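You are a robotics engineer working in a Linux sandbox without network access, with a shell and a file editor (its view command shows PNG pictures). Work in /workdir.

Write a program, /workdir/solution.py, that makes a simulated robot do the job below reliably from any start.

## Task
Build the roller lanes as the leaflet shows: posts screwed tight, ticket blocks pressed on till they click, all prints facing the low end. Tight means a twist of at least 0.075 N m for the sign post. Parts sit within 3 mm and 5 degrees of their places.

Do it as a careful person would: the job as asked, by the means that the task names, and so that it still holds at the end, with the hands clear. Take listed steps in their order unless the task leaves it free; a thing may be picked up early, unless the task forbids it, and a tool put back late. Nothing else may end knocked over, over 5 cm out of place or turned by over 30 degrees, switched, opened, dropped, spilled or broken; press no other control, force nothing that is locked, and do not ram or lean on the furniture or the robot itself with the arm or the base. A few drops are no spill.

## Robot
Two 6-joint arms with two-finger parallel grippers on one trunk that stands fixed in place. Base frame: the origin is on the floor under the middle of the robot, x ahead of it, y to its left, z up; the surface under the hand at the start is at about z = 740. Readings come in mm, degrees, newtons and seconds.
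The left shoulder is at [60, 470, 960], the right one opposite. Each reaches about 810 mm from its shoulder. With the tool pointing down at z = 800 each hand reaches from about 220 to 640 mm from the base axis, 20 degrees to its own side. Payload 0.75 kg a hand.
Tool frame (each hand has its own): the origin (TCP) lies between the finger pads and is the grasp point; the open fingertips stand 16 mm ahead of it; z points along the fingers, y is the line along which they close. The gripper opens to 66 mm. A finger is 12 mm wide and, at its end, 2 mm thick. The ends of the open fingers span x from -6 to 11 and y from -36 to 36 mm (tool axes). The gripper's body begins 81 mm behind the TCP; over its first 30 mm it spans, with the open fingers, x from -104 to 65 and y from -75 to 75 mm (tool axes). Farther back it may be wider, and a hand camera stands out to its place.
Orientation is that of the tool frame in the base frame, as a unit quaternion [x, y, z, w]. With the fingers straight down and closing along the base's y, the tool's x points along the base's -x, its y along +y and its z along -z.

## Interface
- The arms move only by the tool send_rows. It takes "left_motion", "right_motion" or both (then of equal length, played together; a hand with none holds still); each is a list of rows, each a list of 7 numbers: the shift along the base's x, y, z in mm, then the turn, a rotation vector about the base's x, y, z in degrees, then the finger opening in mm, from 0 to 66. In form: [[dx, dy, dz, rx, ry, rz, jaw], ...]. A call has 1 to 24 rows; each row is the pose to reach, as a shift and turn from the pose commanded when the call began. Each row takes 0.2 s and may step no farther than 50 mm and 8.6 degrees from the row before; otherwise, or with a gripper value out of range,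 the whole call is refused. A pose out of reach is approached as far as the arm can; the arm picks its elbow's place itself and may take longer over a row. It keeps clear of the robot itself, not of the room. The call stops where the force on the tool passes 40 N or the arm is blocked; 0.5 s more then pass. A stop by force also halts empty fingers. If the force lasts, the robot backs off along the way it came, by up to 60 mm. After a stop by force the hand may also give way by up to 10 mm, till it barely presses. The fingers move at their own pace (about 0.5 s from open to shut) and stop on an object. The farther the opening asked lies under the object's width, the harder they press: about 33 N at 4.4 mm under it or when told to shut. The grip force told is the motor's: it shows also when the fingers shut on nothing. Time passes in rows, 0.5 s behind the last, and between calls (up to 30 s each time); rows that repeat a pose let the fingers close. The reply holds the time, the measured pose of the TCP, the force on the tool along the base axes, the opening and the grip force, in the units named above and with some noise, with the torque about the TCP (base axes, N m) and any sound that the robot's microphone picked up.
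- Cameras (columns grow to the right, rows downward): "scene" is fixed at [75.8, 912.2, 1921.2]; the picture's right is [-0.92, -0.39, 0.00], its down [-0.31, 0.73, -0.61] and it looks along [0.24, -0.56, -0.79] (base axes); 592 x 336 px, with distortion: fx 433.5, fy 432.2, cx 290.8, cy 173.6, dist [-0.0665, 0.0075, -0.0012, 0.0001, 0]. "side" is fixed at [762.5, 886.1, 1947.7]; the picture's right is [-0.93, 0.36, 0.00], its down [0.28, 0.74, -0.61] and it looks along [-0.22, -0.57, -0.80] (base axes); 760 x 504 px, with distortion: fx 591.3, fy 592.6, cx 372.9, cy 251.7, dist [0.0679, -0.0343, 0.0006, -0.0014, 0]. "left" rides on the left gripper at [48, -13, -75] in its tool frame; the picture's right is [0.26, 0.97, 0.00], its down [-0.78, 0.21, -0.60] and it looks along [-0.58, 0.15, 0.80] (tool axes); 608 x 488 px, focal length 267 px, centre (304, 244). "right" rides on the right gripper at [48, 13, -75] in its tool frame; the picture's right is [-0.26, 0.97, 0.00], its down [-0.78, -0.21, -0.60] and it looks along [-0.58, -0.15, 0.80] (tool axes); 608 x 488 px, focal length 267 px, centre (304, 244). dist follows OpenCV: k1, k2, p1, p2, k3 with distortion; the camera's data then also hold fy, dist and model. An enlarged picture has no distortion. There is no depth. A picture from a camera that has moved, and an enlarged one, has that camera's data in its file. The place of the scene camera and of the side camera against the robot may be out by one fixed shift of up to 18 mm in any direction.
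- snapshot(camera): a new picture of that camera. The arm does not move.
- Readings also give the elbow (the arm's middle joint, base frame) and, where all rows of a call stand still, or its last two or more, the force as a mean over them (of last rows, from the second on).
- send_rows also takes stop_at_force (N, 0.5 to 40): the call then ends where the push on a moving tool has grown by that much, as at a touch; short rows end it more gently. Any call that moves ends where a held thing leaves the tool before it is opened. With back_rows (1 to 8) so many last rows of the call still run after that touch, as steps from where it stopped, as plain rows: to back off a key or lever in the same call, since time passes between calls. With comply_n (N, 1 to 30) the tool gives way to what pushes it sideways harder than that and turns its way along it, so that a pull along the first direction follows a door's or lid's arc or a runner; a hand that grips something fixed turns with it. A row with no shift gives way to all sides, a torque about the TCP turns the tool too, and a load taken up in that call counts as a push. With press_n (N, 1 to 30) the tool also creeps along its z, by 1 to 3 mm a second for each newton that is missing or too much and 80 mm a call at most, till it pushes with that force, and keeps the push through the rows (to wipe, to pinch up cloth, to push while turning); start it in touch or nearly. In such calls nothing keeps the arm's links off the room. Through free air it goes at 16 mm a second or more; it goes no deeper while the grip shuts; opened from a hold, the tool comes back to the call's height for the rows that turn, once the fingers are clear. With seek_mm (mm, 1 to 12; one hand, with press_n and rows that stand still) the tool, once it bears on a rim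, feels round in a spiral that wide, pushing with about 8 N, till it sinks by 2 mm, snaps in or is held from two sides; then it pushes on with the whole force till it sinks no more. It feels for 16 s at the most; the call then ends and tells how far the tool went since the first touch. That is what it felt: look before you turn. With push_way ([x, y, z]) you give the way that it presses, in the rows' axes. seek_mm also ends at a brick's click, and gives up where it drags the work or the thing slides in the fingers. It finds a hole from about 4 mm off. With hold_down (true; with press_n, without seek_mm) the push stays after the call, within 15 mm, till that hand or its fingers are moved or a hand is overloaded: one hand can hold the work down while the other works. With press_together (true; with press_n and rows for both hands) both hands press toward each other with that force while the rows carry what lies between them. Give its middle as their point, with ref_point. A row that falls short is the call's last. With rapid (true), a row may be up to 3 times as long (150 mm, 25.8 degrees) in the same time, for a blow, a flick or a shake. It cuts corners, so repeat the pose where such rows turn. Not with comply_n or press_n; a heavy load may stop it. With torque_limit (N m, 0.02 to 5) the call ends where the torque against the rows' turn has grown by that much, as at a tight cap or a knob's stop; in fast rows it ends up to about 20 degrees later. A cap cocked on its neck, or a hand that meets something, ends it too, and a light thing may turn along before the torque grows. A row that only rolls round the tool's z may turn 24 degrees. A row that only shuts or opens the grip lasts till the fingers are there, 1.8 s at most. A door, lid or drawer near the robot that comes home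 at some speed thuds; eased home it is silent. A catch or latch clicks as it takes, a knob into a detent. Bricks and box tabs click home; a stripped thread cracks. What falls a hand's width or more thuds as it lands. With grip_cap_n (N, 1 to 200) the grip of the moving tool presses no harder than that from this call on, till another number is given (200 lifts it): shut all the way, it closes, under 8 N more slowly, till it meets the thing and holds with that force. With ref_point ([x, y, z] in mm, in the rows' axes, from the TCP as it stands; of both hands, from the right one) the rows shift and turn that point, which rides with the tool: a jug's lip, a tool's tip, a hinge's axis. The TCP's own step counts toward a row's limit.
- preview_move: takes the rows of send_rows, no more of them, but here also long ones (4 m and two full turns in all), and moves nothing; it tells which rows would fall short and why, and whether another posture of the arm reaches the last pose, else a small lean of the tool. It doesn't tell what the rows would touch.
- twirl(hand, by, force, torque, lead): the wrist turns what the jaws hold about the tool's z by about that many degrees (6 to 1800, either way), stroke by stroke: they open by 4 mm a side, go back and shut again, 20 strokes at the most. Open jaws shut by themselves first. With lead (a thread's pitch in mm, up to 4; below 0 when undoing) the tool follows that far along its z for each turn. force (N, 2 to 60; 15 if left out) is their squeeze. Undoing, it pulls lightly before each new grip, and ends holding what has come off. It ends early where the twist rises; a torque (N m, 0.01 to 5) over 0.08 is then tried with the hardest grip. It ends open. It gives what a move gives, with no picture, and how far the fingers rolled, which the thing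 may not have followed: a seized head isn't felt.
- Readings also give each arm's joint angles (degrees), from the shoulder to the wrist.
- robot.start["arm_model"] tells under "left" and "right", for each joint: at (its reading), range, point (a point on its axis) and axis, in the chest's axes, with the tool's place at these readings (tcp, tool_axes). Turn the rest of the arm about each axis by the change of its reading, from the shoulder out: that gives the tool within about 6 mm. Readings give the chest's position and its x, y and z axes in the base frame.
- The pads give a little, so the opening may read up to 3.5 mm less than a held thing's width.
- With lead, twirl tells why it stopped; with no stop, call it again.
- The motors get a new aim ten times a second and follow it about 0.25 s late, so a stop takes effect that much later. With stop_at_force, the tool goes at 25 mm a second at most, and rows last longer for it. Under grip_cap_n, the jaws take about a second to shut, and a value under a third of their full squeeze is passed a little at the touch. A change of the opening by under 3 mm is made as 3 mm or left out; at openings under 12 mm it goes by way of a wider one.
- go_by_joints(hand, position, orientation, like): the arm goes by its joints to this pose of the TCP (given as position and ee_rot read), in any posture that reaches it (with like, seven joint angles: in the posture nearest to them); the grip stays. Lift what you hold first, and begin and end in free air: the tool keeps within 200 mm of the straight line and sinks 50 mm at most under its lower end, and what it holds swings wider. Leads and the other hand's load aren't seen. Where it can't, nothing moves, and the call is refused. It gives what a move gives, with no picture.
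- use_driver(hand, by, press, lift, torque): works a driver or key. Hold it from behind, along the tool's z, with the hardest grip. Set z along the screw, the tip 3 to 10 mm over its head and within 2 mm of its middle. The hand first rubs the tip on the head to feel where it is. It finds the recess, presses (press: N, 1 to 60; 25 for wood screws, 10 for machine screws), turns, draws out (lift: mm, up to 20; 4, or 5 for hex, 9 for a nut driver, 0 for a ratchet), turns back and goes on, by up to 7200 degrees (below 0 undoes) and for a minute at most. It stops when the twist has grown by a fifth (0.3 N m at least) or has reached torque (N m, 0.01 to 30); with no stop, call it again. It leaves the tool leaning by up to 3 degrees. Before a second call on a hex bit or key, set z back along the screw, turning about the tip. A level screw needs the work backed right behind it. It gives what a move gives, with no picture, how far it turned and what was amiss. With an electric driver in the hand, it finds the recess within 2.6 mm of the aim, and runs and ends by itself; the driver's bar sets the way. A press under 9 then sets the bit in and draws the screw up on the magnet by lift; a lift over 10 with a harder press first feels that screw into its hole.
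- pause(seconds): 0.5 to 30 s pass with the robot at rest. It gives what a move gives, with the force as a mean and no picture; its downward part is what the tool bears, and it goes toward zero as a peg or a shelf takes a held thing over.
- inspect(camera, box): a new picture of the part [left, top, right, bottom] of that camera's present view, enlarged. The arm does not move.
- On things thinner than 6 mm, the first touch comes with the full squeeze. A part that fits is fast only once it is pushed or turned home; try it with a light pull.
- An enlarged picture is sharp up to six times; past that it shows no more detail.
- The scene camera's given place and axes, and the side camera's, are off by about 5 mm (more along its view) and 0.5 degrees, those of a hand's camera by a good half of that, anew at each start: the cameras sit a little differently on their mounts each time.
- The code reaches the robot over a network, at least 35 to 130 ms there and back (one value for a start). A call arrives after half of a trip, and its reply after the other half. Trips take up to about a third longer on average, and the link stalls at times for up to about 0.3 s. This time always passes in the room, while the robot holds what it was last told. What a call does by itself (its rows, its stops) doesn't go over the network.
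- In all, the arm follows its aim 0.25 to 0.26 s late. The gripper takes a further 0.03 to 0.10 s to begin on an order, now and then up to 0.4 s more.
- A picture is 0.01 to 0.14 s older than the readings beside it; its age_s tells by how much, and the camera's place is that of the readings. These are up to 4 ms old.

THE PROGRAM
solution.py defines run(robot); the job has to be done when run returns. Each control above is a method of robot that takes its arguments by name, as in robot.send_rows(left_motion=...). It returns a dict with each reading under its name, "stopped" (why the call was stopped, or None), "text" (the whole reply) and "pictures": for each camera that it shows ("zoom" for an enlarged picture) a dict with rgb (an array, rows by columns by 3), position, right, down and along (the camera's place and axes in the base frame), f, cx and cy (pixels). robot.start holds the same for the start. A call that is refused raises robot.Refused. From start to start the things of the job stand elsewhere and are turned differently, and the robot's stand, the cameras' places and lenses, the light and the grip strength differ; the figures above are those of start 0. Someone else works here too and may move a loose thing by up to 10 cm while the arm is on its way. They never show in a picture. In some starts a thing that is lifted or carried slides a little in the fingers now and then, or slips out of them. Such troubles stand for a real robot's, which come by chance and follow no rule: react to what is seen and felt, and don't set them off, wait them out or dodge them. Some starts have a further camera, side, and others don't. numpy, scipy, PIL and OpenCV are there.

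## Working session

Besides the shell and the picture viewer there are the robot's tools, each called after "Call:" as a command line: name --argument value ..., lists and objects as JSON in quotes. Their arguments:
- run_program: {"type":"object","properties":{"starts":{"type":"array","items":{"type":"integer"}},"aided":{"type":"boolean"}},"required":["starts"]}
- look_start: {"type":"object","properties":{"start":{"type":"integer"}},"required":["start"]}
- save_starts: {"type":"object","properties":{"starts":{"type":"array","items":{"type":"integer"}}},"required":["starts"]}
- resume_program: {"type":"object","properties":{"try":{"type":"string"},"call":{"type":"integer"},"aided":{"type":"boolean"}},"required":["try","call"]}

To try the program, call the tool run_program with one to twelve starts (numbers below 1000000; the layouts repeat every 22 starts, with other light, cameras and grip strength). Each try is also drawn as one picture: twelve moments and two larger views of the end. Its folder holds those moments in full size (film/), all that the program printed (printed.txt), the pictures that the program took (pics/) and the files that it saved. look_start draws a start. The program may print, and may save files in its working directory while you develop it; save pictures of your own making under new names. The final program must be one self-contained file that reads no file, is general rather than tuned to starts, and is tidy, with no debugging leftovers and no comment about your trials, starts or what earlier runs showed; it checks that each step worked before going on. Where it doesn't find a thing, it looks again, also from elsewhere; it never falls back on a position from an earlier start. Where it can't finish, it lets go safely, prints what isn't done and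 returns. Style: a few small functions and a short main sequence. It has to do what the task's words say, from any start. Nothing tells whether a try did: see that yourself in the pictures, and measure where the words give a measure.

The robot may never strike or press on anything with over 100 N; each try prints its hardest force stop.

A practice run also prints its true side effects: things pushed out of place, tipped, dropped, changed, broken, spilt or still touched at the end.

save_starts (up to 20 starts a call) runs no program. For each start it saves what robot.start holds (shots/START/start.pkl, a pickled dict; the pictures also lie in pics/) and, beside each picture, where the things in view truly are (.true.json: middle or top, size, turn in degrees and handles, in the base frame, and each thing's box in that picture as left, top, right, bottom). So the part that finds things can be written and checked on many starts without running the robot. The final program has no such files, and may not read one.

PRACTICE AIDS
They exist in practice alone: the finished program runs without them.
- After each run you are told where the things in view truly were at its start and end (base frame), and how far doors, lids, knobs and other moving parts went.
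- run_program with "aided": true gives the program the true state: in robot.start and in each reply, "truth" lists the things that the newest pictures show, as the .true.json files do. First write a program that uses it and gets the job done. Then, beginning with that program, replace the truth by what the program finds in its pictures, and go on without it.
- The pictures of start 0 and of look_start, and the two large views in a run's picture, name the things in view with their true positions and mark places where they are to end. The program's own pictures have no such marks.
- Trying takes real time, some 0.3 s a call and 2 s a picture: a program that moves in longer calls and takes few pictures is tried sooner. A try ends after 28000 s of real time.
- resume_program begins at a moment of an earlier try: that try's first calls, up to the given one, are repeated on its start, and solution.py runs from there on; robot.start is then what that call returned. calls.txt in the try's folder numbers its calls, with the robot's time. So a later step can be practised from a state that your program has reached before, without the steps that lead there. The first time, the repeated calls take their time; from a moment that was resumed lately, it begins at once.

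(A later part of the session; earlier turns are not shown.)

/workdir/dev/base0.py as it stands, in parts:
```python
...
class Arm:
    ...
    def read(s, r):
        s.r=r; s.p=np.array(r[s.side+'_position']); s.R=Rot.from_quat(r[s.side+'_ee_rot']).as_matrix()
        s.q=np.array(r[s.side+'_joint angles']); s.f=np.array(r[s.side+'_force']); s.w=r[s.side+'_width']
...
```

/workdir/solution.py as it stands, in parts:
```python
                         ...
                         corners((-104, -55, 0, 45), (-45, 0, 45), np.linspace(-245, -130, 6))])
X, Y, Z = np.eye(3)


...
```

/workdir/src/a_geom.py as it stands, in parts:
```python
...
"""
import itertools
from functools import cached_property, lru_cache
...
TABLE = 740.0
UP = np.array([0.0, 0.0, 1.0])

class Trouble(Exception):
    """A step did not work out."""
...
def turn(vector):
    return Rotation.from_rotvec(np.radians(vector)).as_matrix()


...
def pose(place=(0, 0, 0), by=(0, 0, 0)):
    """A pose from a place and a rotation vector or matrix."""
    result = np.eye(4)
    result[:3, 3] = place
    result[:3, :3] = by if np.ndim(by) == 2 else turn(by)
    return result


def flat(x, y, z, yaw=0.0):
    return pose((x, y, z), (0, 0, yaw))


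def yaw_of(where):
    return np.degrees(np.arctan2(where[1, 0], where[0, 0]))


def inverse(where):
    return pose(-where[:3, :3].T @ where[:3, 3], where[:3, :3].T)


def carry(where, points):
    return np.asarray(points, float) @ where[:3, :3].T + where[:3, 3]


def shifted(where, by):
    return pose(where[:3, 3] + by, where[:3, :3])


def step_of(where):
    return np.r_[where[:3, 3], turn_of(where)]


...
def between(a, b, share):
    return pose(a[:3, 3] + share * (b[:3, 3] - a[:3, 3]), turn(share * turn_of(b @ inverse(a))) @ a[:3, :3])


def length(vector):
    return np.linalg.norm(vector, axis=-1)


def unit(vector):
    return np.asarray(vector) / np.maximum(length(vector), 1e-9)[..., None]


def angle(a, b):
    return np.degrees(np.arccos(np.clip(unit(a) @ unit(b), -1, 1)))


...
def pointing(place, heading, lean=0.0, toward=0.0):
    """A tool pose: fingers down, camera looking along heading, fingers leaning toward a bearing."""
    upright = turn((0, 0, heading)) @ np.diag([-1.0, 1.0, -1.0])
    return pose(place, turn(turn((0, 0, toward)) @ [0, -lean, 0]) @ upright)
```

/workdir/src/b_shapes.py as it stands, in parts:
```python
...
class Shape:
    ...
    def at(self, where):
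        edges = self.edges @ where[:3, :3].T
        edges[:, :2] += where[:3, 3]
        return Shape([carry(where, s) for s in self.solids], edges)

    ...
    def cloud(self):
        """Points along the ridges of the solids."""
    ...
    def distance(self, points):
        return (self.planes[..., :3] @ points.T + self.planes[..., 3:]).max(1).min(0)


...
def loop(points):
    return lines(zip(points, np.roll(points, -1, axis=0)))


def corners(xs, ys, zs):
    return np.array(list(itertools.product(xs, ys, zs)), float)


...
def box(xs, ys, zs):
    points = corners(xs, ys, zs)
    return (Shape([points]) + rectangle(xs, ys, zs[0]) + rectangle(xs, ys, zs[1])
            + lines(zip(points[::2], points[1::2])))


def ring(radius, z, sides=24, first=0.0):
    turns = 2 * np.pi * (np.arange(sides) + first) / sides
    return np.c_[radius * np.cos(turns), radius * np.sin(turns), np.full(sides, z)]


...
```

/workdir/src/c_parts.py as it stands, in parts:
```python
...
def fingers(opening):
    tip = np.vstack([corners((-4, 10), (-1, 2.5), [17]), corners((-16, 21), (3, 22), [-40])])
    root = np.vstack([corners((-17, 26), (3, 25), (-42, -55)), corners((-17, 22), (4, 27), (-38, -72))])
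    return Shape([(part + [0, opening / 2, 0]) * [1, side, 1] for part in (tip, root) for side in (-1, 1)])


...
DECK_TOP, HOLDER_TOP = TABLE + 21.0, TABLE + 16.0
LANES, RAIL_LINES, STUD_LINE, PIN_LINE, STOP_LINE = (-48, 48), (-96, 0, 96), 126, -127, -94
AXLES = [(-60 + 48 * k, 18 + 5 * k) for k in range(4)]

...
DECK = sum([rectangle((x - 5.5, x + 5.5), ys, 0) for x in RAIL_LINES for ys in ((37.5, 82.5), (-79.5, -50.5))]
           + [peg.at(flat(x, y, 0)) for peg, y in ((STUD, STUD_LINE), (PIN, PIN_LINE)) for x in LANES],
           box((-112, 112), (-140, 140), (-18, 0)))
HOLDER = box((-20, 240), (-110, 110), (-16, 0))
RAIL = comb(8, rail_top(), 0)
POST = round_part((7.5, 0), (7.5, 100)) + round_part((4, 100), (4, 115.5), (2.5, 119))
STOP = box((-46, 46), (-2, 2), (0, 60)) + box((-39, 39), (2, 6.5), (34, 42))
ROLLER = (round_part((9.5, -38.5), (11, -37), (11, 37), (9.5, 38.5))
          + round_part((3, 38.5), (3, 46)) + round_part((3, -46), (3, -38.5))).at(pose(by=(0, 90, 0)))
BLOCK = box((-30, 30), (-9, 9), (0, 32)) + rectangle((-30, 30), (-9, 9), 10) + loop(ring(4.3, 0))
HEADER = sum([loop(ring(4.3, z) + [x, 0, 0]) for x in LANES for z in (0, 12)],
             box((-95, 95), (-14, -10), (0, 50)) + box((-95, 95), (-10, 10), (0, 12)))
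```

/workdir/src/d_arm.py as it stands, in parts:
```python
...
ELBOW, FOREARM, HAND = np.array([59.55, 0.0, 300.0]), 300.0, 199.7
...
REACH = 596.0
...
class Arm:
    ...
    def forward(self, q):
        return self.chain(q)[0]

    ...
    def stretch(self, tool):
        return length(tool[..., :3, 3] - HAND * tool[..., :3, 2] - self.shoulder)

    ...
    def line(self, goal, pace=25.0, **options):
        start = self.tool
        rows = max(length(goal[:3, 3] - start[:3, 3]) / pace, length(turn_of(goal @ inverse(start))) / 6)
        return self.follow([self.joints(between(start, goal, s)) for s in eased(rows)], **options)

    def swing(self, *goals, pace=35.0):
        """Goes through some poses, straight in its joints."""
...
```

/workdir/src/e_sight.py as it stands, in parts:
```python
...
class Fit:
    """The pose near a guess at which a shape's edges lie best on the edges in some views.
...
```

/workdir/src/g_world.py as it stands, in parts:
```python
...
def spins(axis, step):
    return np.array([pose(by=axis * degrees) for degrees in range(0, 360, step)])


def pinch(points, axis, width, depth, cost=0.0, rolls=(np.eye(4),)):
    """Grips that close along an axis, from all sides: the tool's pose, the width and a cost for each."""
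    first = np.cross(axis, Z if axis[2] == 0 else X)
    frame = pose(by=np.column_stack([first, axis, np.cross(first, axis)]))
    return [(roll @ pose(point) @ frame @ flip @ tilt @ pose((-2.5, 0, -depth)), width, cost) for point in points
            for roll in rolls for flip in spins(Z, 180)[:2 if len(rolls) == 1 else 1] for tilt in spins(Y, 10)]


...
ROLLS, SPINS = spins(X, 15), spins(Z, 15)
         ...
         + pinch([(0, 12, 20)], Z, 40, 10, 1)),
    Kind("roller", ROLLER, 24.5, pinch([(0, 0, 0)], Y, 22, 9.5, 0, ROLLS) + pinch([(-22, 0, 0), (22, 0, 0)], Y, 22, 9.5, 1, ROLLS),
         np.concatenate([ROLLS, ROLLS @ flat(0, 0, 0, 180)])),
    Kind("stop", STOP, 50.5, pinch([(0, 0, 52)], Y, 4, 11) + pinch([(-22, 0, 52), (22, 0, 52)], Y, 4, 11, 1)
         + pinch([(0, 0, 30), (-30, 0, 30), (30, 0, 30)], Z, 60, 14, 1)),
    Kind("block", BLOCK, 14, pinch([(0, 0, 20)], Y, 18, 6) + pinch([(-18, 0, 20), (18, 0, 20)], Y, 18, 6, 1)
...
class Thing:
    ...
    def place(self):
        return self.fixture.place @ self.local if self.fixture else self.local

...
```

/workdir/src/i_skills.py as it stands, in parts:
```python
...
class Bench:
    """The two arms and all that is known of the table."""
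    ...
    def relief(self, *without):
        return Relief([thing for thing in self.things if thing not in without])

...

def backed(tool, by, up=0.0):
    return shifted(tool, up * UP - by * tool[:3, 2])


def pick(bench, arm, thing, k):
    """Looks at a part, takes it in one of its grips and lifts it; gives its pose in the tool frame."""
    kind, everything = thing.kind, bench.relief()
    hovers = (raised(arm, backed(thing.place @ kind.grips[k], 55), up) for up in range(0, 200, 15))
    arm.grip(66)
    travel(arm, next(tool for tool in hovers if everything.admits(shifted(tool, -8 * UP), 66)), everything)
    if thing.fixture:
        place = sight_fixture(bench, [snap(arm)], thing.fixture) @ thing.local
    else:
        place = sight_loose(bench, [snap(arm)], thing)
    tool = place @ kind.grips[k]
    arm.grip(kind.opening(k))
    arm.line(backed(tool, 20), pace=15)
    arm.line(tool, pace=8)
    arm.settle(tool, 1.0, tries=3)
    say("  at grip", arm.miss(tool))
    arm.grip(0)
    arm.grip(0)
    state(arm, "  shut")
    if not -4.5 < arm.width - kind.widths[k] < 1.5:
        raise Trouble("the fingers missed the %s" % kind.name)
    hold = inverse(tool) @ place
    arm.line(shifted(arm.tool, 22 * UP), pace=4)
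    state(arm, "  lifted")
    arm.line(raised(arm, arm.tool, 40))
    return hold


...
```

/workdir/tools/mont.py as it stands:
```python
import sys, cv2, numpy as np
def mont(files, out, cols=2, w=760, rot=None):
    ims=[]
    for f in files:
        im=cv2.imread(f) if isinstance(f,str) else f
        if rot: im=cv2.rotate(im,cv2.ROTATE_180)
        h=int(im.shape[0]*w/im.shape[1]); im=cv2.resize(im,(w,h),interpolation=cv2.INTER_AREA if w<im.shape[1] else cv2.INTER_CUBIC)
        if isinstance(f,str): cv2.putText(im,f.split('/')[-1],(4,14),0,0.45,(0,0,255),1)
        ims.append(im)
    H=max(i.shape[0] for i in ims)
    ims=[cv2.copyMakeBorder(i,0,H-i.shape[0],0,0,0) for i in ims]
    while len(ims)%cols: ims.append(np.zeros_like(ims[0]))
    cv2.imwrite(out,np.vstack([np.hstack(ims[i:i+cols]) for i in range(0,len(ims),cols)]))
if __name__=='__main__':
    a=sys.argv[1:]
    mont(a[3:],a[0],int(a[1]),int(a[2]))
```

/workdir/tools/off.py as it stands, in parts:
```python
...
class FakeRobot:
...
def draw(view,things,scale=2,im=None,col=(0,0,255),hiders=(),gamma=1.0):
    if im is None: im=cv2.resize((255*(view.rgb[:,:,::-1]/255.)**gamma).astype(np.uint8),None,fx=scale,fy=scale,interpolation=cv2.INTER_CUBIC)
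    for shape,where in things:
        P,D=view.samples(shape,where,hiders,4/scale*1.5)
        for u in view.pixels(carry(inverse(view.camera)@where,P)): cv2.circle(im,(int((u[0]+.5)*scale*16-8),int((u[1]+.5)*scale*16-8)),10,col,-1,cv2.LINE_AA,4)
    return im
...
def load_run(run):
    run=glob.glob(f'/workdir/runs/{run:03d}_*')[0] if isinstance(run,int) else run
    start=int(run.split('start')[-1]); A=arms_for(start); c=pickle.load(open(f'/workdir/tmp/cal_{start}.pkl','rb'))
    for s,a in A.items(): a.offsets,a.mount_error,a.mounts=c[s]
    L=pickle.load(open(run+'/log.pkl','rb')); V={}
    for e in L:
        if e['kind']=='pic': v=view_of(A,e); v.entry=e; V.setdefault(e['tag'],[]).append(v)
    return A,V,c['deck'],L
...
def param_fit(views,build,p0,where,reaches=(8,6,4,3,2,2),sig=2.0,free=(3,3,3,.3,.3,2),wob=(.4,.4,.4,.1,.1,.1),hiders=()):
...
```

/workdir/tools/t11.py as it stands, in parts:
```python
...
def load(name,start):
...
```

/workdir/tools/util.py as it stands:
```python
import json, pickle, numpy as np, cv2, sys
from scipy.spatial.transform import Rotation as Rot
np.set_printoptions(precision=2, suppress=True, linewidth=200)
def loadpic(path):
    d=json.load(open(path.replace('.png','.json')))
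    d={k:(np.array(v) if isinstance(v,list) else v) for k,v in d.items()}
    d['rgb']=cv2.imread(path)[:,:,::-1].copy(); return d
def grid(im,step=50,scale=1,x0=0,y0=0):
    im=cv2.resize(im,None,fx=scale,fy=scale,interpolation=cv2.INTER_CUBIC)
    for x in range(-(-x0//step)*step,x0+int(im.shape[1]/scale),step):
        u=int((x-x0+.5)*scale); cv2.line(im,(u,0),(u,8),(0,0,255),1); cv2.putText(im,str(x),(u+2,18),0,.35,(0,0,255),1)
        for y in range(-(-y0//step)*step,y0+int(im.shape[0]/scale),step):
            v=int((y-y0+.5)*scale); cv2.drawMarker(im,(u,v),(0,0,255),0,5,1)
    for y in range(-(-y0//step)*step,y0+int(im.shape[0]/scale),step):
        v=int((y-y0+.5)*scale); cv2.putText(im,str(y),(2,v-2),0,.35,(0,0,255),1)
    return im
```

View /workdir/tmp/m.png

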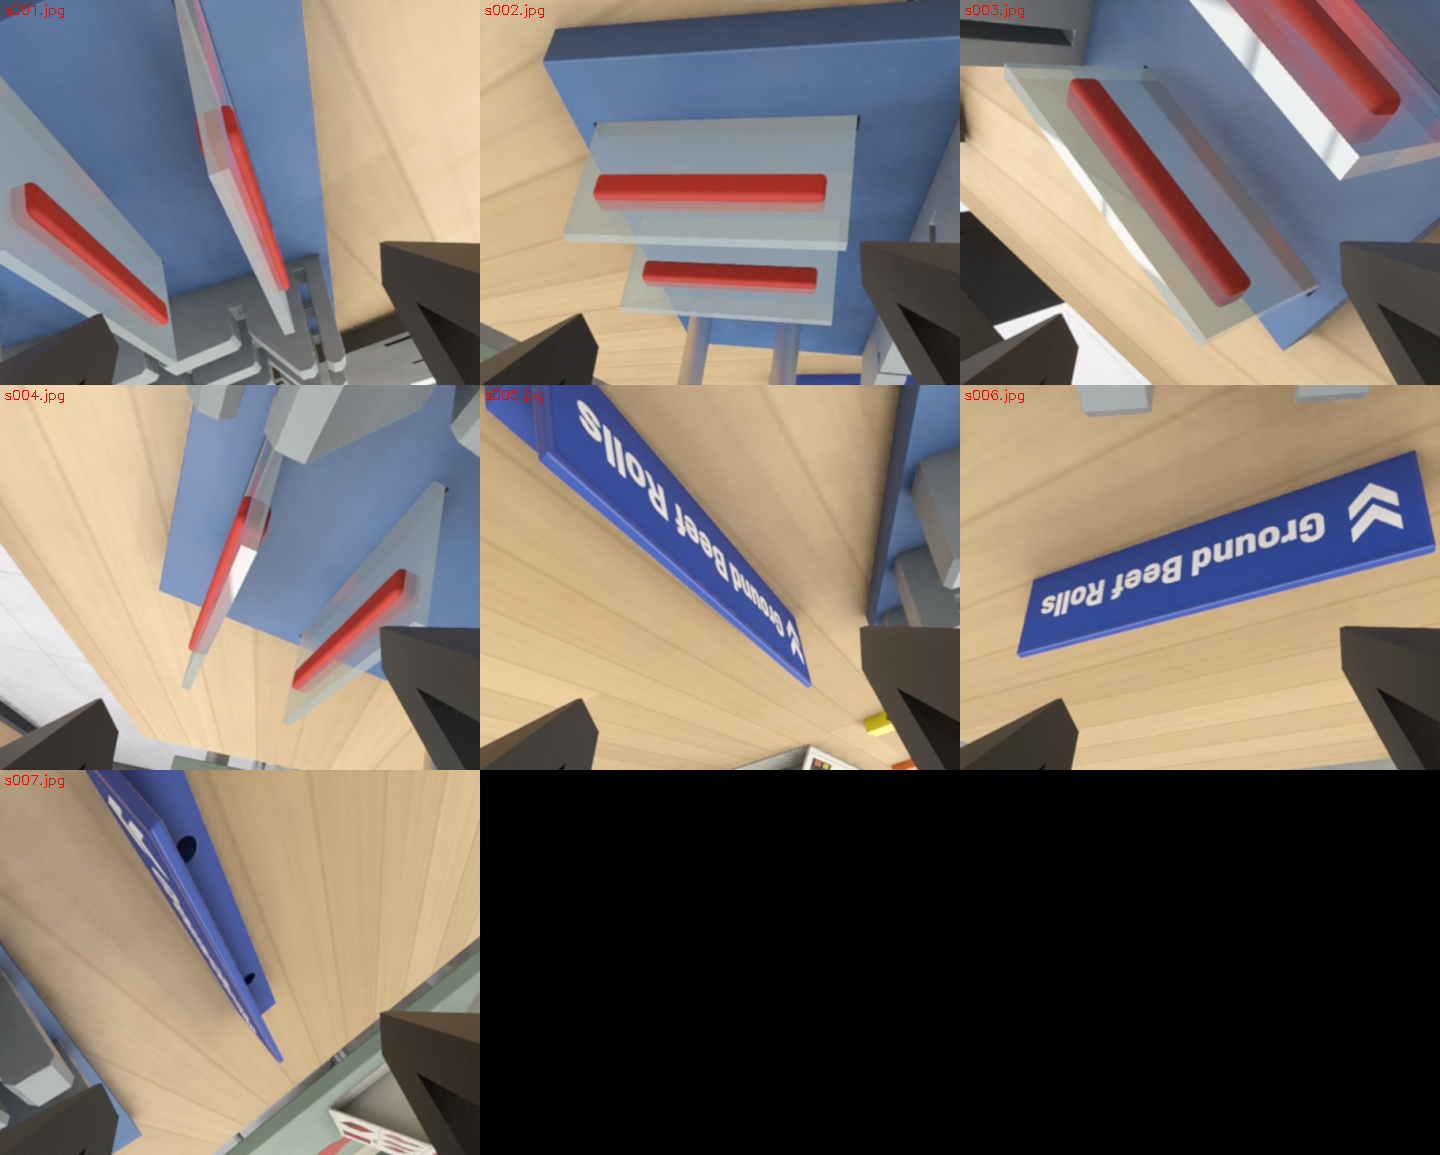

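```bash
cd /workdir && cat > tools/t23.py <<'EOF'
from off import *
A,V,deck,LOG=load_run(19)
rack=flat(506.5,-358.3,756,-109.7)
def stop(hx,t,top,bx,y0,y1,z0,z1):
    bar=box((-bx,bx),(y0,y1),(z0,z1))
    return box((-hx,hx),(-t,t),(12,top))+bar
def both(ya,**k): 
    s=stop(**k); return s.at(flat(185,-85,-12))+s.at(flat(185,-35+ya,-12))+HOLDER
S,pl=param_fit(V['stop'],both,dict(ya=0,hx=46,t=2,top=60,bx=39,y0=-4.5,y1=4.5,z0=38,z1=46),rack,reaches=(14,10,8,6,4,3,2,2),sig=3,wob=(.7,.7,.7,.2,.2,.2))
ims=[draw(v,[(S,p)],1) for v,p in zip(V['stop'],pl)]
def head(hx,y0,y1,top,fx,y2,fz,r,hole): return sum([loop(ring(r, fz) + [x, 0, 0]) for x in (-hole,hole)],box((-hx, hx), (y0, y1), (0, top)) + box((-fx, fx), (y1, y2), (0, fz)))
H=flat(655,-511,740,-92)@flat(0,2,0)
f=Fit(V['headerN'],HEADER,H,(8,8,2,.5,.5,3),(12,8,6,4,3,2)); print(f.share,f.place[:3,3],yaw_of(f.place))
S,pl=param_fit(V['header']+V['headerN'],head,dict(hx=95,y0=-14,y1=-10,top=50,fx=95,y2=10,fz=12,r=4.3,hole=48),f.place,reaches=(10,8,6,4,3,2,2),sig=3,wob=(.7,.7,.7,.2,.2,.2))
ims+=[draw(v,[(S,p)],1) for v,p in zip(V['header'],pl)][::2]
cv2.imwrite('/workdir/tmp/a.png',np.vstack([np.hstack(ims[:3]),np.hstack(ims[3:6])])[:, :])
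EOF
cd tools && python3 t23.py
```

```text
ya=-0.04(0.06) hx=46.52(0.05) t=2.07(0.01) top=61.28(0.08) bx=38.82(0.08) y0=-4.48(0.03) y1=4.12(0.04) z0=38.34(0.08) z1=45.84(0.08)
 pose [ 506.76 -358.54  755.04] -109.64777102279159 share 0.76
0.7980535279805353 [ 663.54 -508.72  740.09] -91.5956298057411
hx=95.67(0.25) y0=-12.66(0.19) y1=-9.10(0.19) top=50.46(0.28) fx=93.45(0.31) y2=9.91(0.18) fz=14.93(0.37) r=4.63(0.12) hole=48.76(0.24)
 pose [ 663.25 -509.13  738.46] -91.97770116833732 share 0.91
```

View /workdir/tmp/a.png

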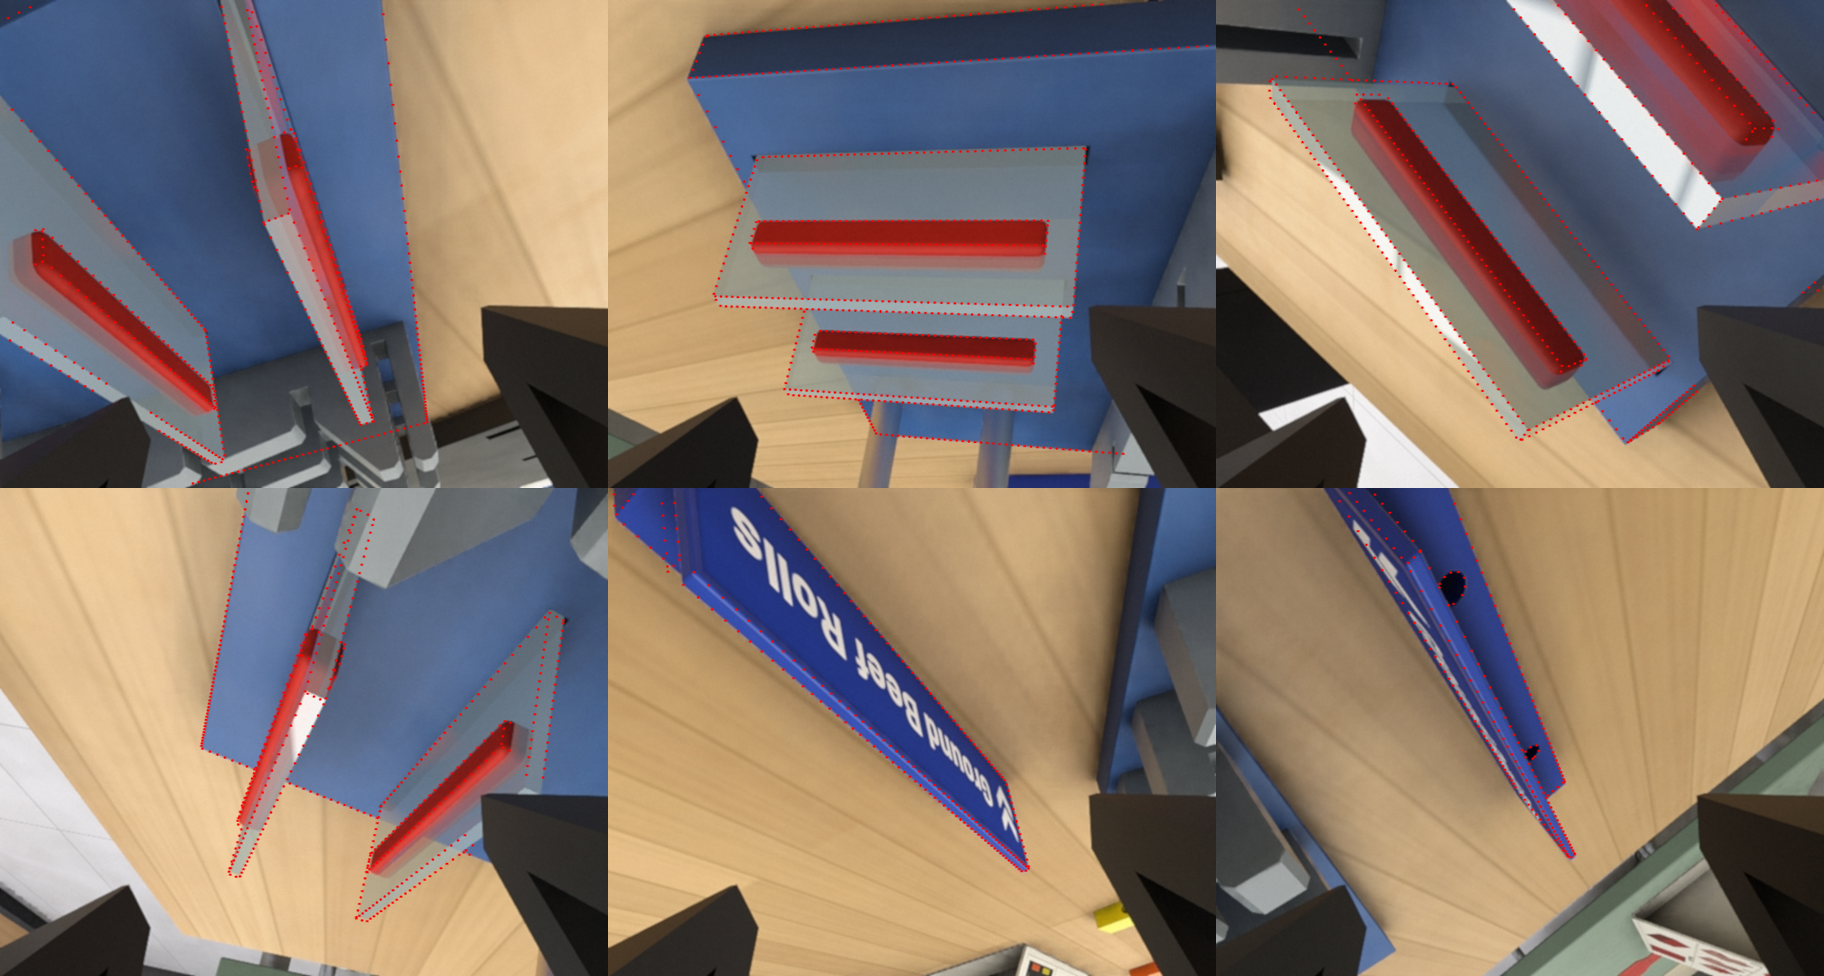

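```bash
cd /workdir && python3 - <<'EOF'
s=open('src/c_parts.py').read()
s=s.replace("box((-39, 39), (2, 6.5), (34, 42))","box((-39, 39), (-4.4, 4.4), (38.2, 45.8))")
s=s.replace("AXLES = [(-60 + 48 * k, 18 + 5 * k)","AXLES = [(-60 + 48 * k, 18 + 5 * k)")
open('src/c_parts.py','w').write(s)
s=open('src/g_world.py').read()
s=s.replace("""pinch([(0, 0, 52)], Y, 4, 11) + pinch([(-22, 0, 52), (22, 0, 52)], Y, 4, 11, 1)
         + pinch([(0, 0, 30), (-30, 0, 30), (30, 0, 30)], Z, 60, 14, 1)),""","""pinch([(0, 0, 42)], Y, 9, 7) + pinch([(-24, 0, 42), (24, 0, 42)], Y, 9, 7, 1)
         + pinch([(0, 0, 30), (-30, 0, 30), (30, 0, 30)], Z, 60, 14, 1), spins(Z, 180)),""")
s=s.replace("pinch([(0, 0, 0)], Y, 22, 9.5, 0, ROLLS) + pinch([(-22, 0, 0), (22, 0, 0)], Y, 22, 9.5, 1, ROLLS)","pinch([(0, 0, 0)], Y, 22, 9.5, 0, ROLLS) + pinch([(0, 0, 0)], Y, 22, 13, 0.5, ROLLS)\n         + pinch([(-22, 0, 0), (22, 0, 0)], Y, 22, 12, 1, ROLLS)")
open('src/g_world.py','w').write(s)
EOF
cat > tools/lay.py <<'EOF'
from off import *
def truths(start):
    out=[]
    for f in glob.glob(f'/workdir/shots/{start}/pics/*.true.json'):
        for t in json.load(open(f))['things']:
            if not any(o['name']==t['name'] and o['centre']==t['centre'] for o in out): out.append(t)
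    return out
if __name__=='__main__':
    names={}
    for s in range(20):
        T=truths(s); d=[t for t in T if t['name']=='lane deck'][0]
        for t in T: names[t['name']]=names.get(t['name'],0)+1
        row=[]
        for t in T:
            if t['name']=='roller' or 'block' in t['name']:
                c=np.array(t['centre'][:2]); r=[length(c-[60,y]) for y in (470,-470)]; i=int(np.argmin(r)); b=np.degrees(np.arctan2(c[1]-(470,-470)[i],c[0]-60))
                if min(r)>585: row.append('%s%s(%d,%d)r%d off%d'%(t['name'][0],'LR'[i],*c,min(r),abs((t['yaw']-b+90)%180-90)))
        front=[(t['name'][0],*map(int,t['centre'][:2])) for t in T if (t['name']=='roller' or 'block' in t['name']) and t['centre'][0]<d['centre'][0]-100 and abs(t['centre'][1]-d['centre'][1])<170]
        print(s,sum(t['name']=='roller' for t in T),sum('block' in t['name'] for t in T),' '.join(row),'| front',front)
    print(names)
    print([(s,t['tilt'],t['foot_top_z']) for s in range(20) for t in truths(s) if 'block' in t['name']])
EOF
cd tools && python3 lay.py
```

```text
0 8 0  | front [('r', 315, 132), ('r', 303, 34)]
1 8 0 rL(587,121)r632 off30 rL(498,78)r587 off48 | front []
2 8 0 rL(672,181)r676 off87 | front []
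3 8 0 rL(575,187)r587 off23 rL(668,289)r634 off61 | front []
4 8 0  | front []
5 8 0  | front [('r', 318, -95)]
6 8 0 rL(630,189)r635 off52 rL(620,288)r588 off55 | front []
7 8 0 rL(555,123)r604 off3 rR(655,-91)r705 off75 | front [('r', 299, 96)]
8 8 0  | front []
9 8 0 rL(623,258)r601 off88 | front []
10 8 0  | front [('r', 411, 196), ('r', 323, 19)]
11 8 0 rL(667,279)r636 off76 | front [('r', 360, 144)]
12 8 0 rL(648,512)r589 off40 rL(733,235)r712 off73 | front []
13 8 0 rL(616,132)r650 off85 | front []
14 8 0 rL(642,371)r590 off18 | front []
15 8 0 rL(661,333)r616 off13 rL(651,165)r665 off89 | front [('r', 320, 95)]
16 8 0 rL(711,307)r671 off15 rL(681,163)r692 off40 | front [('r', 319, 59)]
17 8 0 rL(677,252)r654 off68 rL(652,474)r592 off69 | front []
18 8 0 rL(619,226)r609 off86 | front [('r', 318, 35)]
19 8 0 rL(667,213)r659 off18 rL(452,12)r602 off74 rL(679,141)r701 off0 | front []
{'lane deck': 20, 'side rail': 60, 'roller': 160, 'front stop': 40, 'header sign': 20, 'sign post': 20}
[]
```

```bash
cd /workdir && cat > src/g_world.py <<'EOF'


# ---------------------------------------------------------------- the things on the table

PALM = box((-104, 65), (-75, 75), (-111, -81)) + box((28, 68), (-35, 35), (-85, -66))
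WRIST = box((-104, 45), (-45, 45), (-245, -111))
PALM_POINTS = np.vstack([corners(np.linspace(-104, 65, 10), np.linspace(-75, 75, 9), (-111, -81)),
                         corners((28, 48, 68), np.linspace(-35, 35, 5), [-66]),
                         corners((-104, -55, 0, 45), (-45, 0, 45), np.linspace(-245, -130, 6))])


@lru_cache(maxsize=32)
def hand(opening):
    return fingers(opening) + PALM + WRIST


def apart(one, here, other, there):
    """About how far two shapes are from each other."""
    into = inverse(here) @ there
    return min(one.distance(carry(into, other.cloud)).min(), other.distance(carry(inverse(into), one.cloud)).min())


def spins(axis, step):
    return np.array([pose(by=axis * degrees) for degrees in range(0, 360, step)])


def pinch(points, axis, width, depth, cost=0.0, rolls=(np.eye(4),)):
    """Grips that close along an axis, from all sides: the tool's pose, the point held, the width and a cost."""
    first = np.cross(axis, Z if axis[2] == 0 else X)
    frame = pose(by=np.column_stack([first, axis, np.cross(first, axis)]))
    flips = spins(Z, 180) if len(rolls) == 1 else [np.eye(4)]
    return [(roll @ pose(point) @ frame @ flip @ tilt @ pose((-2.5, 0, -depth)), point, width, cost)
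            for point in points for roll in rolls for flip in flips for tilt in spins(Y, 10)]


class Kind:
    """A sort of thing: its shape, how deep it goes into its seat, its grips and its symmetries."""

    def __init__(self, name, shape, entry=0.0, grips=(), same=(np.eye(4),)):
        self.name, self.shape, self.entry, self.same = name, shape, entry, np.array(same)
        self.middle = (shape.cloud.min(0) + shape.cloud.max(0)) / 2
        self.grips, self.points, self.widths, self.costs = (np.array([grip[k] for grip in grips]) for k in range(4))

    def opening(self, k):
        return min(self.widths[k] + 12, 66)

    @lru_cache(maxsize=None)
    def fits(self, k):
        """Whether the open hand in this grip stays clear of the part itself."""
        return apart(hand(self.opening(k)), self.grips[k], self.shape, np.eye(4)) > 1.5


ROLLS, SPINS = spins(X, 15), spins(Z, 15)
KINDS = {kind.name: kind for kind in (
    Kind("deck", DECK),
    Kind("holder", HOLDER),
    Kind("post", POST, 11.5, same=SPINS,
         grips=pinch([(0, 0, 70)], Y, 15, 6, 0, SPINS) + pinch([(0, 0, 92), (0, 0, 44)], Y, 15, 6, 0.3, SPINS)),
    Kind("rail", RAIL, 11,
         grips=pinch([(0, 12, 27), (0, -36, 22)], X, 16, 5) + pinch([(0, 60, 32), (0, -78, 42)], X, 16, 5, 0.8)
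         + pinch([(0, 12, 20)], Z, 40, 10, 1)),
    Kind("roller", ROLLER, 24.5, same=np.concatenate([ROLLS, ROLLS @ flat(0, 0, 0, 180)]),
         grips=pinch([(0, 0, 0)], Y, 22, 9.5, 0, ROLLS) + pinch([(0, 0, 0)], Y, 22, 13, 0.5, ROLLS)
         + pinch([(-22, 0, 0), (22, 0, 0)], Y, 22, 12, 0.8, ROLLS)),
    Kind("stop", STOP, 50.5, same=spins(Z, 180),
         grips=pinch([(0, 0, 42)], Y, 9, 7) + pinch([(-24, 0, 42), (24, 0, 42)], Y, 9, 7, 0.8)
         + pinch([(-30, 0, 30), (0, 0, 30), (30, 0, 30)], Z, 60, 14, 1)),
    Kind("block", BLOCK, 12,
         grips=pinch([(0, 0, 20)], Y, 18, 6) + pinch([(-18, 0, 20), (18, 0, 20)], Y, 18, 6, 0.4)
         + pinch([(-18, 0, 16), (0, 0, 16), (18, 0, 16)], Z, 32, 11, 0.2) + pinch([(0, 0, 16)], X, 60, 11, 2)),
    Kind("header", HEADER, 19,
         grips=pinch([(0, -12, 34)], Y, 4, 4) + pinch([(-35, -12, 34), (35, -12, 34)], Y, 4, 4, 0.5)
         + pinch([(-70, -12, 34), (70, -12, 34)], Y, 4, 4, 1.2) + pinch([(x, -8, 25) for x in (-40, 0, 40)], Z, 50, 10, 1)))}


class Thing:
    """A part or a fixture; one that sits in a fixture has its pose given in that fixture's frame."""

    def __init__(self, kind, local, fixture=None):
        self.kind, self.shape, self.local, self.fixture = kind, kind.shape, local, fixture

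    @property
    def place(self):
        return self.fixture.place @ self.local if self.fixture else self.local

    @property
    def middle(self):
        return carry(self.place, self.kind.middle)


class Relief:
    """The heights of things over the table and the shapes in the air, for a quick test of where a hand may be."""

    CORNER, CELL, SIZE = np.array([0.0, -900.0]), 2.0, np.array([550, 900])

    def __init__(self, things, aloft=()):
        heights, self.aloft = np.full(self.SIZE[::-1], TABLE, np.float32), aloft
        solids = [carry(thing.place, solid) for thing in things for solid in thing.shape.solids]
        for solid in sorted(solids, key=lambda s: s[:, 2].max()):
            cv2.fillConvexPoly(heights, cv2.convexHull(self.cells(solid)), solid[:, 2].max())
        self.near, self.far = (cv2.dilate(heights, cv2.getStructuringElement(cv2.MORPH_ELLIPSE, (n, n))) for n in (3, 11))

    def cells(self, points):
        return np.rint((points[..., :2] - self.CORNER) / self.CELL).clip(0, self.SIZE - 1).astype(np.int32)

    def room(self, points, wide=True):
        """How far some points keep from all that is there."""
        column, row = self.cells(points).T
        above = points[:, 2] - (self.far if wide else self.near)[row, column]
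        return min([above.min()] + [shape.distance(carry(inverse(at), points)).min() for shape, at in self.aloft])

    def admits(self, tool, opening):
        return self.room(carry(tool, fingers(opening).cloud), False) > 0.5 and self.room(carry(tool, PALM_POINTS)) > 5
EOF
python3 - <<'EOF'
s=open('/workdir/src/a_geom.py').read()
s=s.replace("UP = np.array([0.0, 0.0, 1.0])","X, Y, Z = np.eye(3)\nUP = Z")
s=s.replace('''def step_of(where):''','''def backed(tool, by):
    return tool @ pose((0, 0, -by))


def step_of(where):''')
open('/workdir/src/a_geom.py','w').write(s)
EOF
cat > src/h_plan.py <<'EOF'


# ---------------------------------------------------------------- planning

Grip = namedtuple("Grip", "arm k nudge opening")
DEAR = 7.0


def strain(arm, tools, lift=0.0):
    """What tool poses cost an arm: leaning and the ends of its range count, out of reach is endless."""
    lean, costs = angle(tools[..., :3, 2], -UP), np.full(tools.shape[:-2], np.inf)
    near = (lean < 75) & (arm.stretch(tools) < REACH)
    if near.any():
        spare = np.minimum(arm.spare(tools[near]), arm.spare(pose(lift * UP) @ tools[near]) + 3)
        costs[near] = np.where(spare > 3, (lean[near] / 40) ** 2 + 6 / spare.clip(1), np.inf)
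    return costs


def cheapest(costs, limit=DEAR):
    """The indices of an array's entries under a limit, the least first."""
    under = np.argwhere(costs < limit)
    return [tuple(index) for index in under[np.argsort(costs[costs < limit], kind="stable")]]


def raised(arm, tool, by):
    """A pose higher up, drawn in toward the shoulder as far as the reach needs it."""
    tool = shifted(tool, by * UP)
    inward = unit((arm.shoulder - tool[:3, 3]) * [1, 1, 0])
    while arm.stretch(tool) > REACH - 2 and length((arm.shoulder - tool[:3, 3])[:2]) > 200:
        tool = shifted(tool, 2 * inward)
    return tool


class Takes:
    """The ways for an arm to take a part. A loose part may be met askew, as the closing fingers swing it into line."""

    def __init__(self, arm, thing, relief):
        self.arm, self.thing, self.relief = arm, thing, relief
        kind, place = thing.kind, thing.place
        self.nudges = np.zeros((1, 3)) if thing.fixture else np.outer([0, -15, 15, -30, 30, -45, 45], UP)
        if kind.name == "header" and not thing.fixture:
            self.nudges = np.vstack([self.nudges[:5], np.outer([-20, 20, -35, 35], place[:3, 0])])
        points = carry(place, kind.points)
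        self.tools = np.array([place @ kind.grips] * len(self.nudges))
        for tools, nudge in zip(self.tools, self.nudges):
            tools[:, :3, 3] -= points
            tools[:, :3] = turn(nudge) @ tools[:, :3]
            tools[:, :3, 3] += points
        self.costs = strain(arm, self.tools, 25) + kind.costs + (length(self.nudges)[:, None] / 15) ** 0.8

    def grip(self, n, k):
        """This way as a grip, or None where the hand has no room."""
        kind, place, tool = self.thing.kind, self.thing.place, self.tools[n, k]
        opening = min(kind.opening(k) + 0.8 * length(self.nudges[n]), 66)
        free = self.relief.admits(tool, opening) and self.relief.admits(backed(tool, 20), opening) and kind.fits(k)
        if free and n:
            swung = carry(tool @ inverse(kind.grips[k]), kind.shape.cloud)
            free = (self.relief.room(swung[swung[:, 2] > TABLE + 12], False) > -8
                    and apart(hand(opening), tool, kind.shape, place) > 2)
        return Grip(self.arm, k, self.nudges[n], opening) if free else None


class Sets:
    """What it costs an arm to set a part down, in each grip, at the best of some places."""

    def __init__(self, arm, kind, places, relief):
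        self.arm, self.kind, self.places, self.relief = arm, kind, places, relief
        self.costs = strain(arm, places[:, None] @ kind.grips, kind.entry + 15) + kind.costs
        self.least, self.known = self.costs.min(0), {}

    def cost(self, k):
        if k not in self.known:
            kind = self.kind
            free = (self.costs[n, k] for n, in cheapest(self.costs[:, k])
                    if self.relief.admits(self.places[n] @ kind.grips[k], kind.opening(k)) and kind.fits(k))
            self.known[k] = next(free, np.inf)
        return self.known[k]

    @cached_property
    def good(self):
        return [k for k, in cheapest(self.least) if self.cost(k) < DEAR]


@lru_cache(maxsize=2)
def offers(arm):
    """Tool poses in which an arm can hold a part out to the other one, and their costs."""
    tools = np.array([pointing((x, arm.sign * 15, 985), heading, lean, -arm.sign * toward) for x in (270, 350)
                      for heading in range(0, 360, 20) for lean in (15, 35, 55, 72) for toward in range(0, 181, 30)])
    spare = np.minimum(arm.spare(tools), arm.spare(tools @ pose((0, 0, -60))))
    return tools[spare > 8], 6 / spare[spare > 8]


def meeting(giver, kind, hold, width, sets):
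    """The best way to pass a held part to the other hand: its cost, the giver's pose and the taker's grip."""
    taker, (tools, costs), best, tried = sets.arm, offers(giver), (np.inf, None, None), 0
    takings = hold @ kind.grips[sets.good].reshape(-1, 4, 4)
    splay = angle(takings[:, :3, 2], Z)
    extra = np.array([sets.cost(k) for k in sets.good]) + np.where(splay > 55, ((splay - 100) / 60) ** 2, np.inf)
    for n, in cheapest(extra)[:300]:
        k, taking = sets.good[n], takings[n]
        if extra[n] > best[0] or tried > 25:
            break
        if all(apart(hand(round(width)), np.eye(4), hand(opening), backed(taking, by)) > 7
               for opening, by in ((kind.opening(k), 0), (66, 55))):
            tried += 1
            spare = np.minimum(taker.spare(tools @ taking), taker.spare(tools @ backed(taking, 70)))
            gap = giver.sign * (tools @ [0, 0, -HAND, 1] - tools @ taking @ [0, 0, -HAND, 1])[:, 1]
            total = np.where((spare > 8) & (gap > 170), costs + 6 / spare.clip(1) + 60 / gap.clip(1), np.inf) + extra[n]
            if total.min() < best[0]:
                best = total.min(), tools[total.argmin()], k
    return best


def plan(takes, sets):
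    """The first grip of the cheapest way to bring a part to its place, and that way's cost."""
    best = np.inf, None
    for take, put in zip(takes, sets):
        for n, k in cheapest(take.costs + put.least, 2 * DEAR):
            if take.costs[n, k] + put.least[k] > best[0]:
                break
            grip = take.grip(n, k) if take.costs[n, k] + put.cost(k) < best[0] else None
            if grip:
                best = take.costs[n, k] + put.cost(k), grip
    for take, put in zip(takes, sets[::-1]):
        if best[0] < 4 or not put.good:
            continue
        kind, grips = put.kind, ((take.costs[n, k], take.grip(n, k)) for n, k in cheapest(take.costs))
        for cost, grip in itertools.islice((pair for pair in grips if pair[1]), 40):
            if cost + 2.5 > best[0]:
                break
            cost += 2 + meeting(take.arm, kind, inverse(kind.grips[grip.k]), kind.widths[grip.k], put)[0]
            if cost < best[0]:
                best = cost, grip
    return best


def travel(arm, goal, relief, load=np.empty((0, 3))):
    """Swings an arm to a pose, over or round whatever is in between."""
    points = np.vstack([fingers(round(arm.width)).cloud[::3], PALM_POINTS, load[::2]])
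    ends = [relief.room(carry(tool, points)) for tool in (arm.tool, goal)]
    asides = [(0, up) for up in range(0, 300, 50)] + [(90, 0), (90, 90)]
    for away, back in sorted(itertools.product(asides, repeat=2), key=np.sum):
        marks = [raised(arm, backed(tool, by), up) for tool, (by, up) in ((arm.tool, away), (goal, back)) if by or up]
        joints = arm.joints(np.array([arm.tool, *marks, goal]))
        path = np.vstack([np.linspace(a, b, 14) for a, b in zip(joints, joints[1:])])
        if (all(arm.spare(mark) > 0 for mark in marks)
                and all(relief.room(carry(arm.forward(q), points)) > min(25, min(ends) - 3) for q in path)):
            return arm.swing(*marks, goal)
    raise Trouble("no free way for the %s hand" % arm.side)
EOF
sed -i 's/^import itertools$/import itertools\nfrom collections import namedtuple/' src/a_geom.py
cat > tools/t24.py <<'EOF'
from lay import *
say=lambda *a:None
def world(s):
    B=Bench(FakeRobot(s)); T=truths(s); g=lambda n:[t for t in T if t['name']==n]
    d=g('lane deck')[0]; B.deck=Thing(KINDS['deck'],flat(*d['centre'][:2],DECK_TOP,d['yaw']))
    r=max(g('side rail'),key=lambda t:t['centre'][1]); B.holder=H=Thing(KINDS['holder'],flat(*r['centre'][:2],756,r['yaw']))
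    B.things=[B.deck,H]+[Thing(KINDS['rail'],flat(x,0,0),H) for x in (0,50,100)]+[Thing(KINDS['post'],flat(x,40,0),H) for x in (160,215)]+[Thing(KINDS['stop'],flat(185,y,-12),H) for y in (-35,-85)]
    h=g('header sign')[0]; B.things.append(Thing(KINDS['header'],flat(*h['centre'][:2],740,h['yaw'])@flat(0,2,0)))
    B.things+=[Thing(KINDS['roller'],flat(*t['centre'],t['yaw'])) for t in g('roller')]
    B.things+=[Thing(KINDS['block'],flat(x,y,749,w)@pose(by=(90,0,0))@pose((0,0,-16))) for x,y,w in ((560,600,30),(420,640,100))]
    return B
SEATS=[('post',flat(x,126,0)) for x in LANES]+[('rail',flat(x,0,0)) for x in RAIL_LINES]+[('roller',flat(x,*a)) for a in AXLES for x in LANES]+[('block',flat(x,-127,0)) for x in LANES]+[('stop',flat(x,-94,5)) for x in LANES]+[('header',flat(0,126,100))]
if __name__=='__main__':
  for s in map(int,sys.argv[1:]):
    B=world(s); row=[]; t0=time.time()
    for name,seat in SEATS:
        t=[t for t in B.things if t.kind.name==name and t.fixture is not B.deck][0]; rel=B.relief(t)
        takes=[Takes(a,t,rel) for a in B.arms]; sets=[Sets(a,t.kind,B.deck.place@seat@t.kind.same,rel) for a in B.arms]
        c,g=plan(takes,sets)
        if g: row.append('%s%.1f%s%s%s'%(name[:2],c,g.arm.side[0],'' if abs(c-sets[g.arm.side=='right'].cost(g.k)-takes[g.arm.side=='right'].costs[[np.allclose(n,g.nudge) for n in takes[0].nudges].index(True),g.k])<1e-6 else '>','n%d'%length(g.nudge) if g.nudge.any() else ''))
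        else: row.append('%s--%s%s'%(name[:2].upper(),'t' if not any(k.grip(*i) for k in takes for i in cheapest(k.costs)) else '','s' if not any(p.good for p in sets) else ''))
        t.local,t.fixture=seat,B.deck
    print(s,np.rint(B.deck.place[:2,3]),round(yaw_of(B.deck.place)),' '.join(row),'%.0fs'%(time.time()-t0),flush=True)
EOF
python3 - <<'EOF'
s=open('/workdir/src/i_skills.py').read()
a=s.index("def backed(tool, by, up=0.0):"); b=s.index("def pick(")
open('/workdir/src/i_skills.py','w').write(s[:a]+s[b:])
EOF
cd tools && export OMP_NUM_THREADS=1 OPENBLAS_NUM_THREADS=1 && (timeout 550 python3 t24.py 0 1 2 3 4 5 6 7 8 9 & timeout 550 python3 t24.py 10 11 12 13 14 15 16 17 18 19; wait)
```

```text
10 [531.  40.] -86 PO-- PO--s ra5.1r> ra4.1r ra1.1r ro0.8l ro1.1l ro0.7l ro4.0l ro1.0l ro4.3r ro1.9l RO--s bl7.7l> bl3.8l> st2.5r st0.8r he10.7r>n20 5s
0 [496.  57.] 3 po6.5r PO-- ra0.9r ra3.4r RA--s ro0.8l ro2.8l ro0.8l ro1.3l ro0.5l ro1.2l ro0.7l ro2.9ln15 bl4.0l> bl6.5l> st0.7r st2.0r HE--t 6s
11 [520. 101.] -1 PO-- PO-- ra2.7r ra4.9r RA--s ro0.8l ro1.7l ro0.6l ro1.1l ro0.5l ro1.0l ro0.9l RO-- bl5.5l> BL--s st1.9r ST--s he5.8r> 7s
12 [579.  37.] -81 PO-- PO--s ra6.2r> ra4.2r ra1.8r ro0.8l ro3.9l ro1.0l RO--s ro1.6l RO--s RO--ts RO--s bl7.3l> bl4.2l> ST-- st1.4r HE--ts 4s
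1 [ 421. -153.] 91 po0.3r po0.3r ra0.4r ra0.4r ra0.6r ro0.9r ro4.4l> RO-- ro4.7l> ro4.4l> ro2.5l ro4.0l> ro2.2l bl3.8l> bl4.1l> st0.5r st0.7r he1.3r 15s
13 [423. -63.] -98 po1.6r po0.6r ra2.7r ra0.5r ra0.4r ro0.7l ro1.4l ro1.2l ro4.2l ro1.0l ro4.3l> ro5.8ln45 ro4.1l> bl3.7l> bl3.6l> st0.6r st0.5r he3.3r 12s
2 [530.  -9.] -89 PO-- po4.0r ra5.5r> ra2.6r ra0.7r ro0.8l ro2.0l ro0.9l ro4.6l> ro1.6l RO-- RO--s RO--ts bl5.9l> bl3.7l> st1.2r st0.6r HE--s 10s
14 [466.   0.] -96 po4.3r po1.7r ra4.8r> ra1.5r ra0.5r ro0.7l ro0.9l ro0.7l ro1.3l ro1.1l ro2.4l ro1.5l ro4.6l> bl4.2l> bl3.7l> st1.0r st0.5r he5.9r 7s
3 [527.   7.] -95 PO-- po3.5r ra4.9r> ra3.5r ra0.8r ro0.7l ro1.3l ro0.9l ro4.4l> ro1.6l ro6.4l>n15 RO--s ro5.6l> BL-- bl3.7l> st1.7r st0.6r HE--s 11s
15 [512. -65.] -91 po4.1r po1.8r ra3.6r ra0.9r ra0.5r ro1.5l ro4.5l> ro2.3l RO-- ro2.8l ro1.4r RO--s RO--t bl3.7l> bl3.6l> st0.7r st0.6r HE-- 9s
4 [403.  80.] -88 po7.3r po2.6r ra5.2r> ra3.2r ra0.5r ro0.6l ro0.6l ro0.6l ro1.0l ro0.5l ro0.7l ro1.7l ro3.2ln45 bl4.1l> bl3.6l> st1.3r st0.6r HE-- 5s
16 [530. -18.] -83 PO-- po4.1r ra4.8r ra2.4r ra0.7r ro1.0l ro4.7l> ro2.6l RO-- ro1.8l ro4.8l> ro3.3l RO--s bl3.8l> bl3.7l> st1.1r st0.6r HE--s 13s
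5 [503.   1.] 89 po0.5r po0.8r ra2.7r RA-- RA-- ro5.2l> ro1.5l ro3.5l ro0.9l RO-- ro4.3ln45 ro4.0l> ro1.0l BL--s BL--s ST--s ST--s he0.6r 12s
17 [448. 117.] -93 PO-- po4.4r ra5.5r> ra5.2r> ra1.2r ro0.6l ro0.6l ro2.0l ro4.5ln45 ro1.4l ro0.7l ro0.6l ro0.9l BL-- bl4.3l> st3.5r st1.0r HE--t 6s
6 [460. -11.] -85 po4.2r po1.8r ra4.8r ra0.9r ra0.5r ro0.7l ro1.2l ro0.7l ro3.5ln15 ro0.8l ro3.8ln15 ro1.1l ro4.7l> bl3.7l> bl3.6l> st0.6r st0.4r HE--t 7s
7 [421. -57.] -89 po1.7r po0.7r ra1.3r ra0.6r ra0.5r ro0.6l ro2.4l ro0.8l ro2.8l ro0.9l ro3.2l ro1.4l RO--t bl3.6l> bl3.6l> st0.6r st0.6r he2.1r 3s
18 [515.  10.] 102 po0.4r po0.6r ra1.0r RA--s RA-- RO-- ro1.2l ro4.9l ro0.9l ro5.0rn45 ro0.7l ro4.1l> ro2.3l BL--s BL--s ST--s ST-- he2.8r 9s
8 [490. -27.] -88 po4.7r po2.0r ra4.6r ra1.0r ra0.5r ro0.8l ro1.8l ro0.9l ro5.2l ro1.2l ro4.8l> ro2.3l ro4.9l> bl3.8l> bl3.6l> st0.7r st0.5r HE-- 12s
19 [ 489. -122.] -86 po1.9r po1.1r ra0.9r ra0.5r ra0.4r RO--t ro4.5l> ro3.3l ro4.3l> ro5.2l> ro2.2r ro6.2l> RO-- bl3.6l> bl3.5l> st0.4r st0.4r he6.9rn15 11s
9 [438.  48.] -90 po6.7r po2.2r ra5.6r> ra2.6r ra0.5r ro0.8l ro0.7l ro0.7l ro0.8l ro0.6l ro0.9l ro0.7l ro3.3l bl7.0l> bl3.7l> st1.1r st0.5r HE--t 4s
```

```bash
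cd /workdir && cat tools/t6.py
```

```text
import sys; sys.path.insert(0,'/workdir/tools')
from util import *; from vis0 import *; from mont import mont
def project(pic,P):
    C=app(inv(campose(pic)),P); x=C[...,0]/C[...,2]; y=C[...,1]/C[...,2]
    k=pic.get('dist',np.zeros(5)); r=np.minimum(x*x+y*y,2); s=1+k[0]*r+k[1]*r*r
    return np.stack([pic['f']*(x*s+2*k[2]*x*y+k[3]*(r+2*x*x))+pic['cx'],pic.get('fy',pic['f'])*(y*s+k[2]*(r+2*y*y)+2*k[3]*x*y)+pic['cy']],-1)
ims=[]
sc=2.8
X,Y=np.meshgrid(np.arange(950,130,-sc),np.arange(700,-720,-sc),indexing='ij')
for s in range(20):
    st=pickle.load(open(f'shots/{s}/start.pkl','rb')); pic=st['pictures']['side']
    u=project(pic,np.stack([X,Y,0*X+745],-1)).astype(np.float32)
    im=cv2.remap(pic['rgb'][:,:,::-1],u[...,0],u[...,1],cv2.INTER_LINEAR)
    px=lambda x,y:(int((700-y)/sc),int((950-x)/sc))
    for sg in (1,-1):
        cv2.circle(im,px(60,470*sg),int(595/sc),(0,255,0),1); cv2.circle(im,px(60,470*sg),int(730/sc),(0,255,255),1)
    for x in (200,300,400): cv2.line(im,px(x,700),px(x,650),(0,0,255),1); cv2.line(im,px(x,20),px(x,-20),(0,0,255),1)
    cv2.putText(im,str(s),(5,25),0,.8,(0,0,255),2); ims.append(im)
mont(ims,'tmp/m.png',4,ims[0].shape[1])
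```

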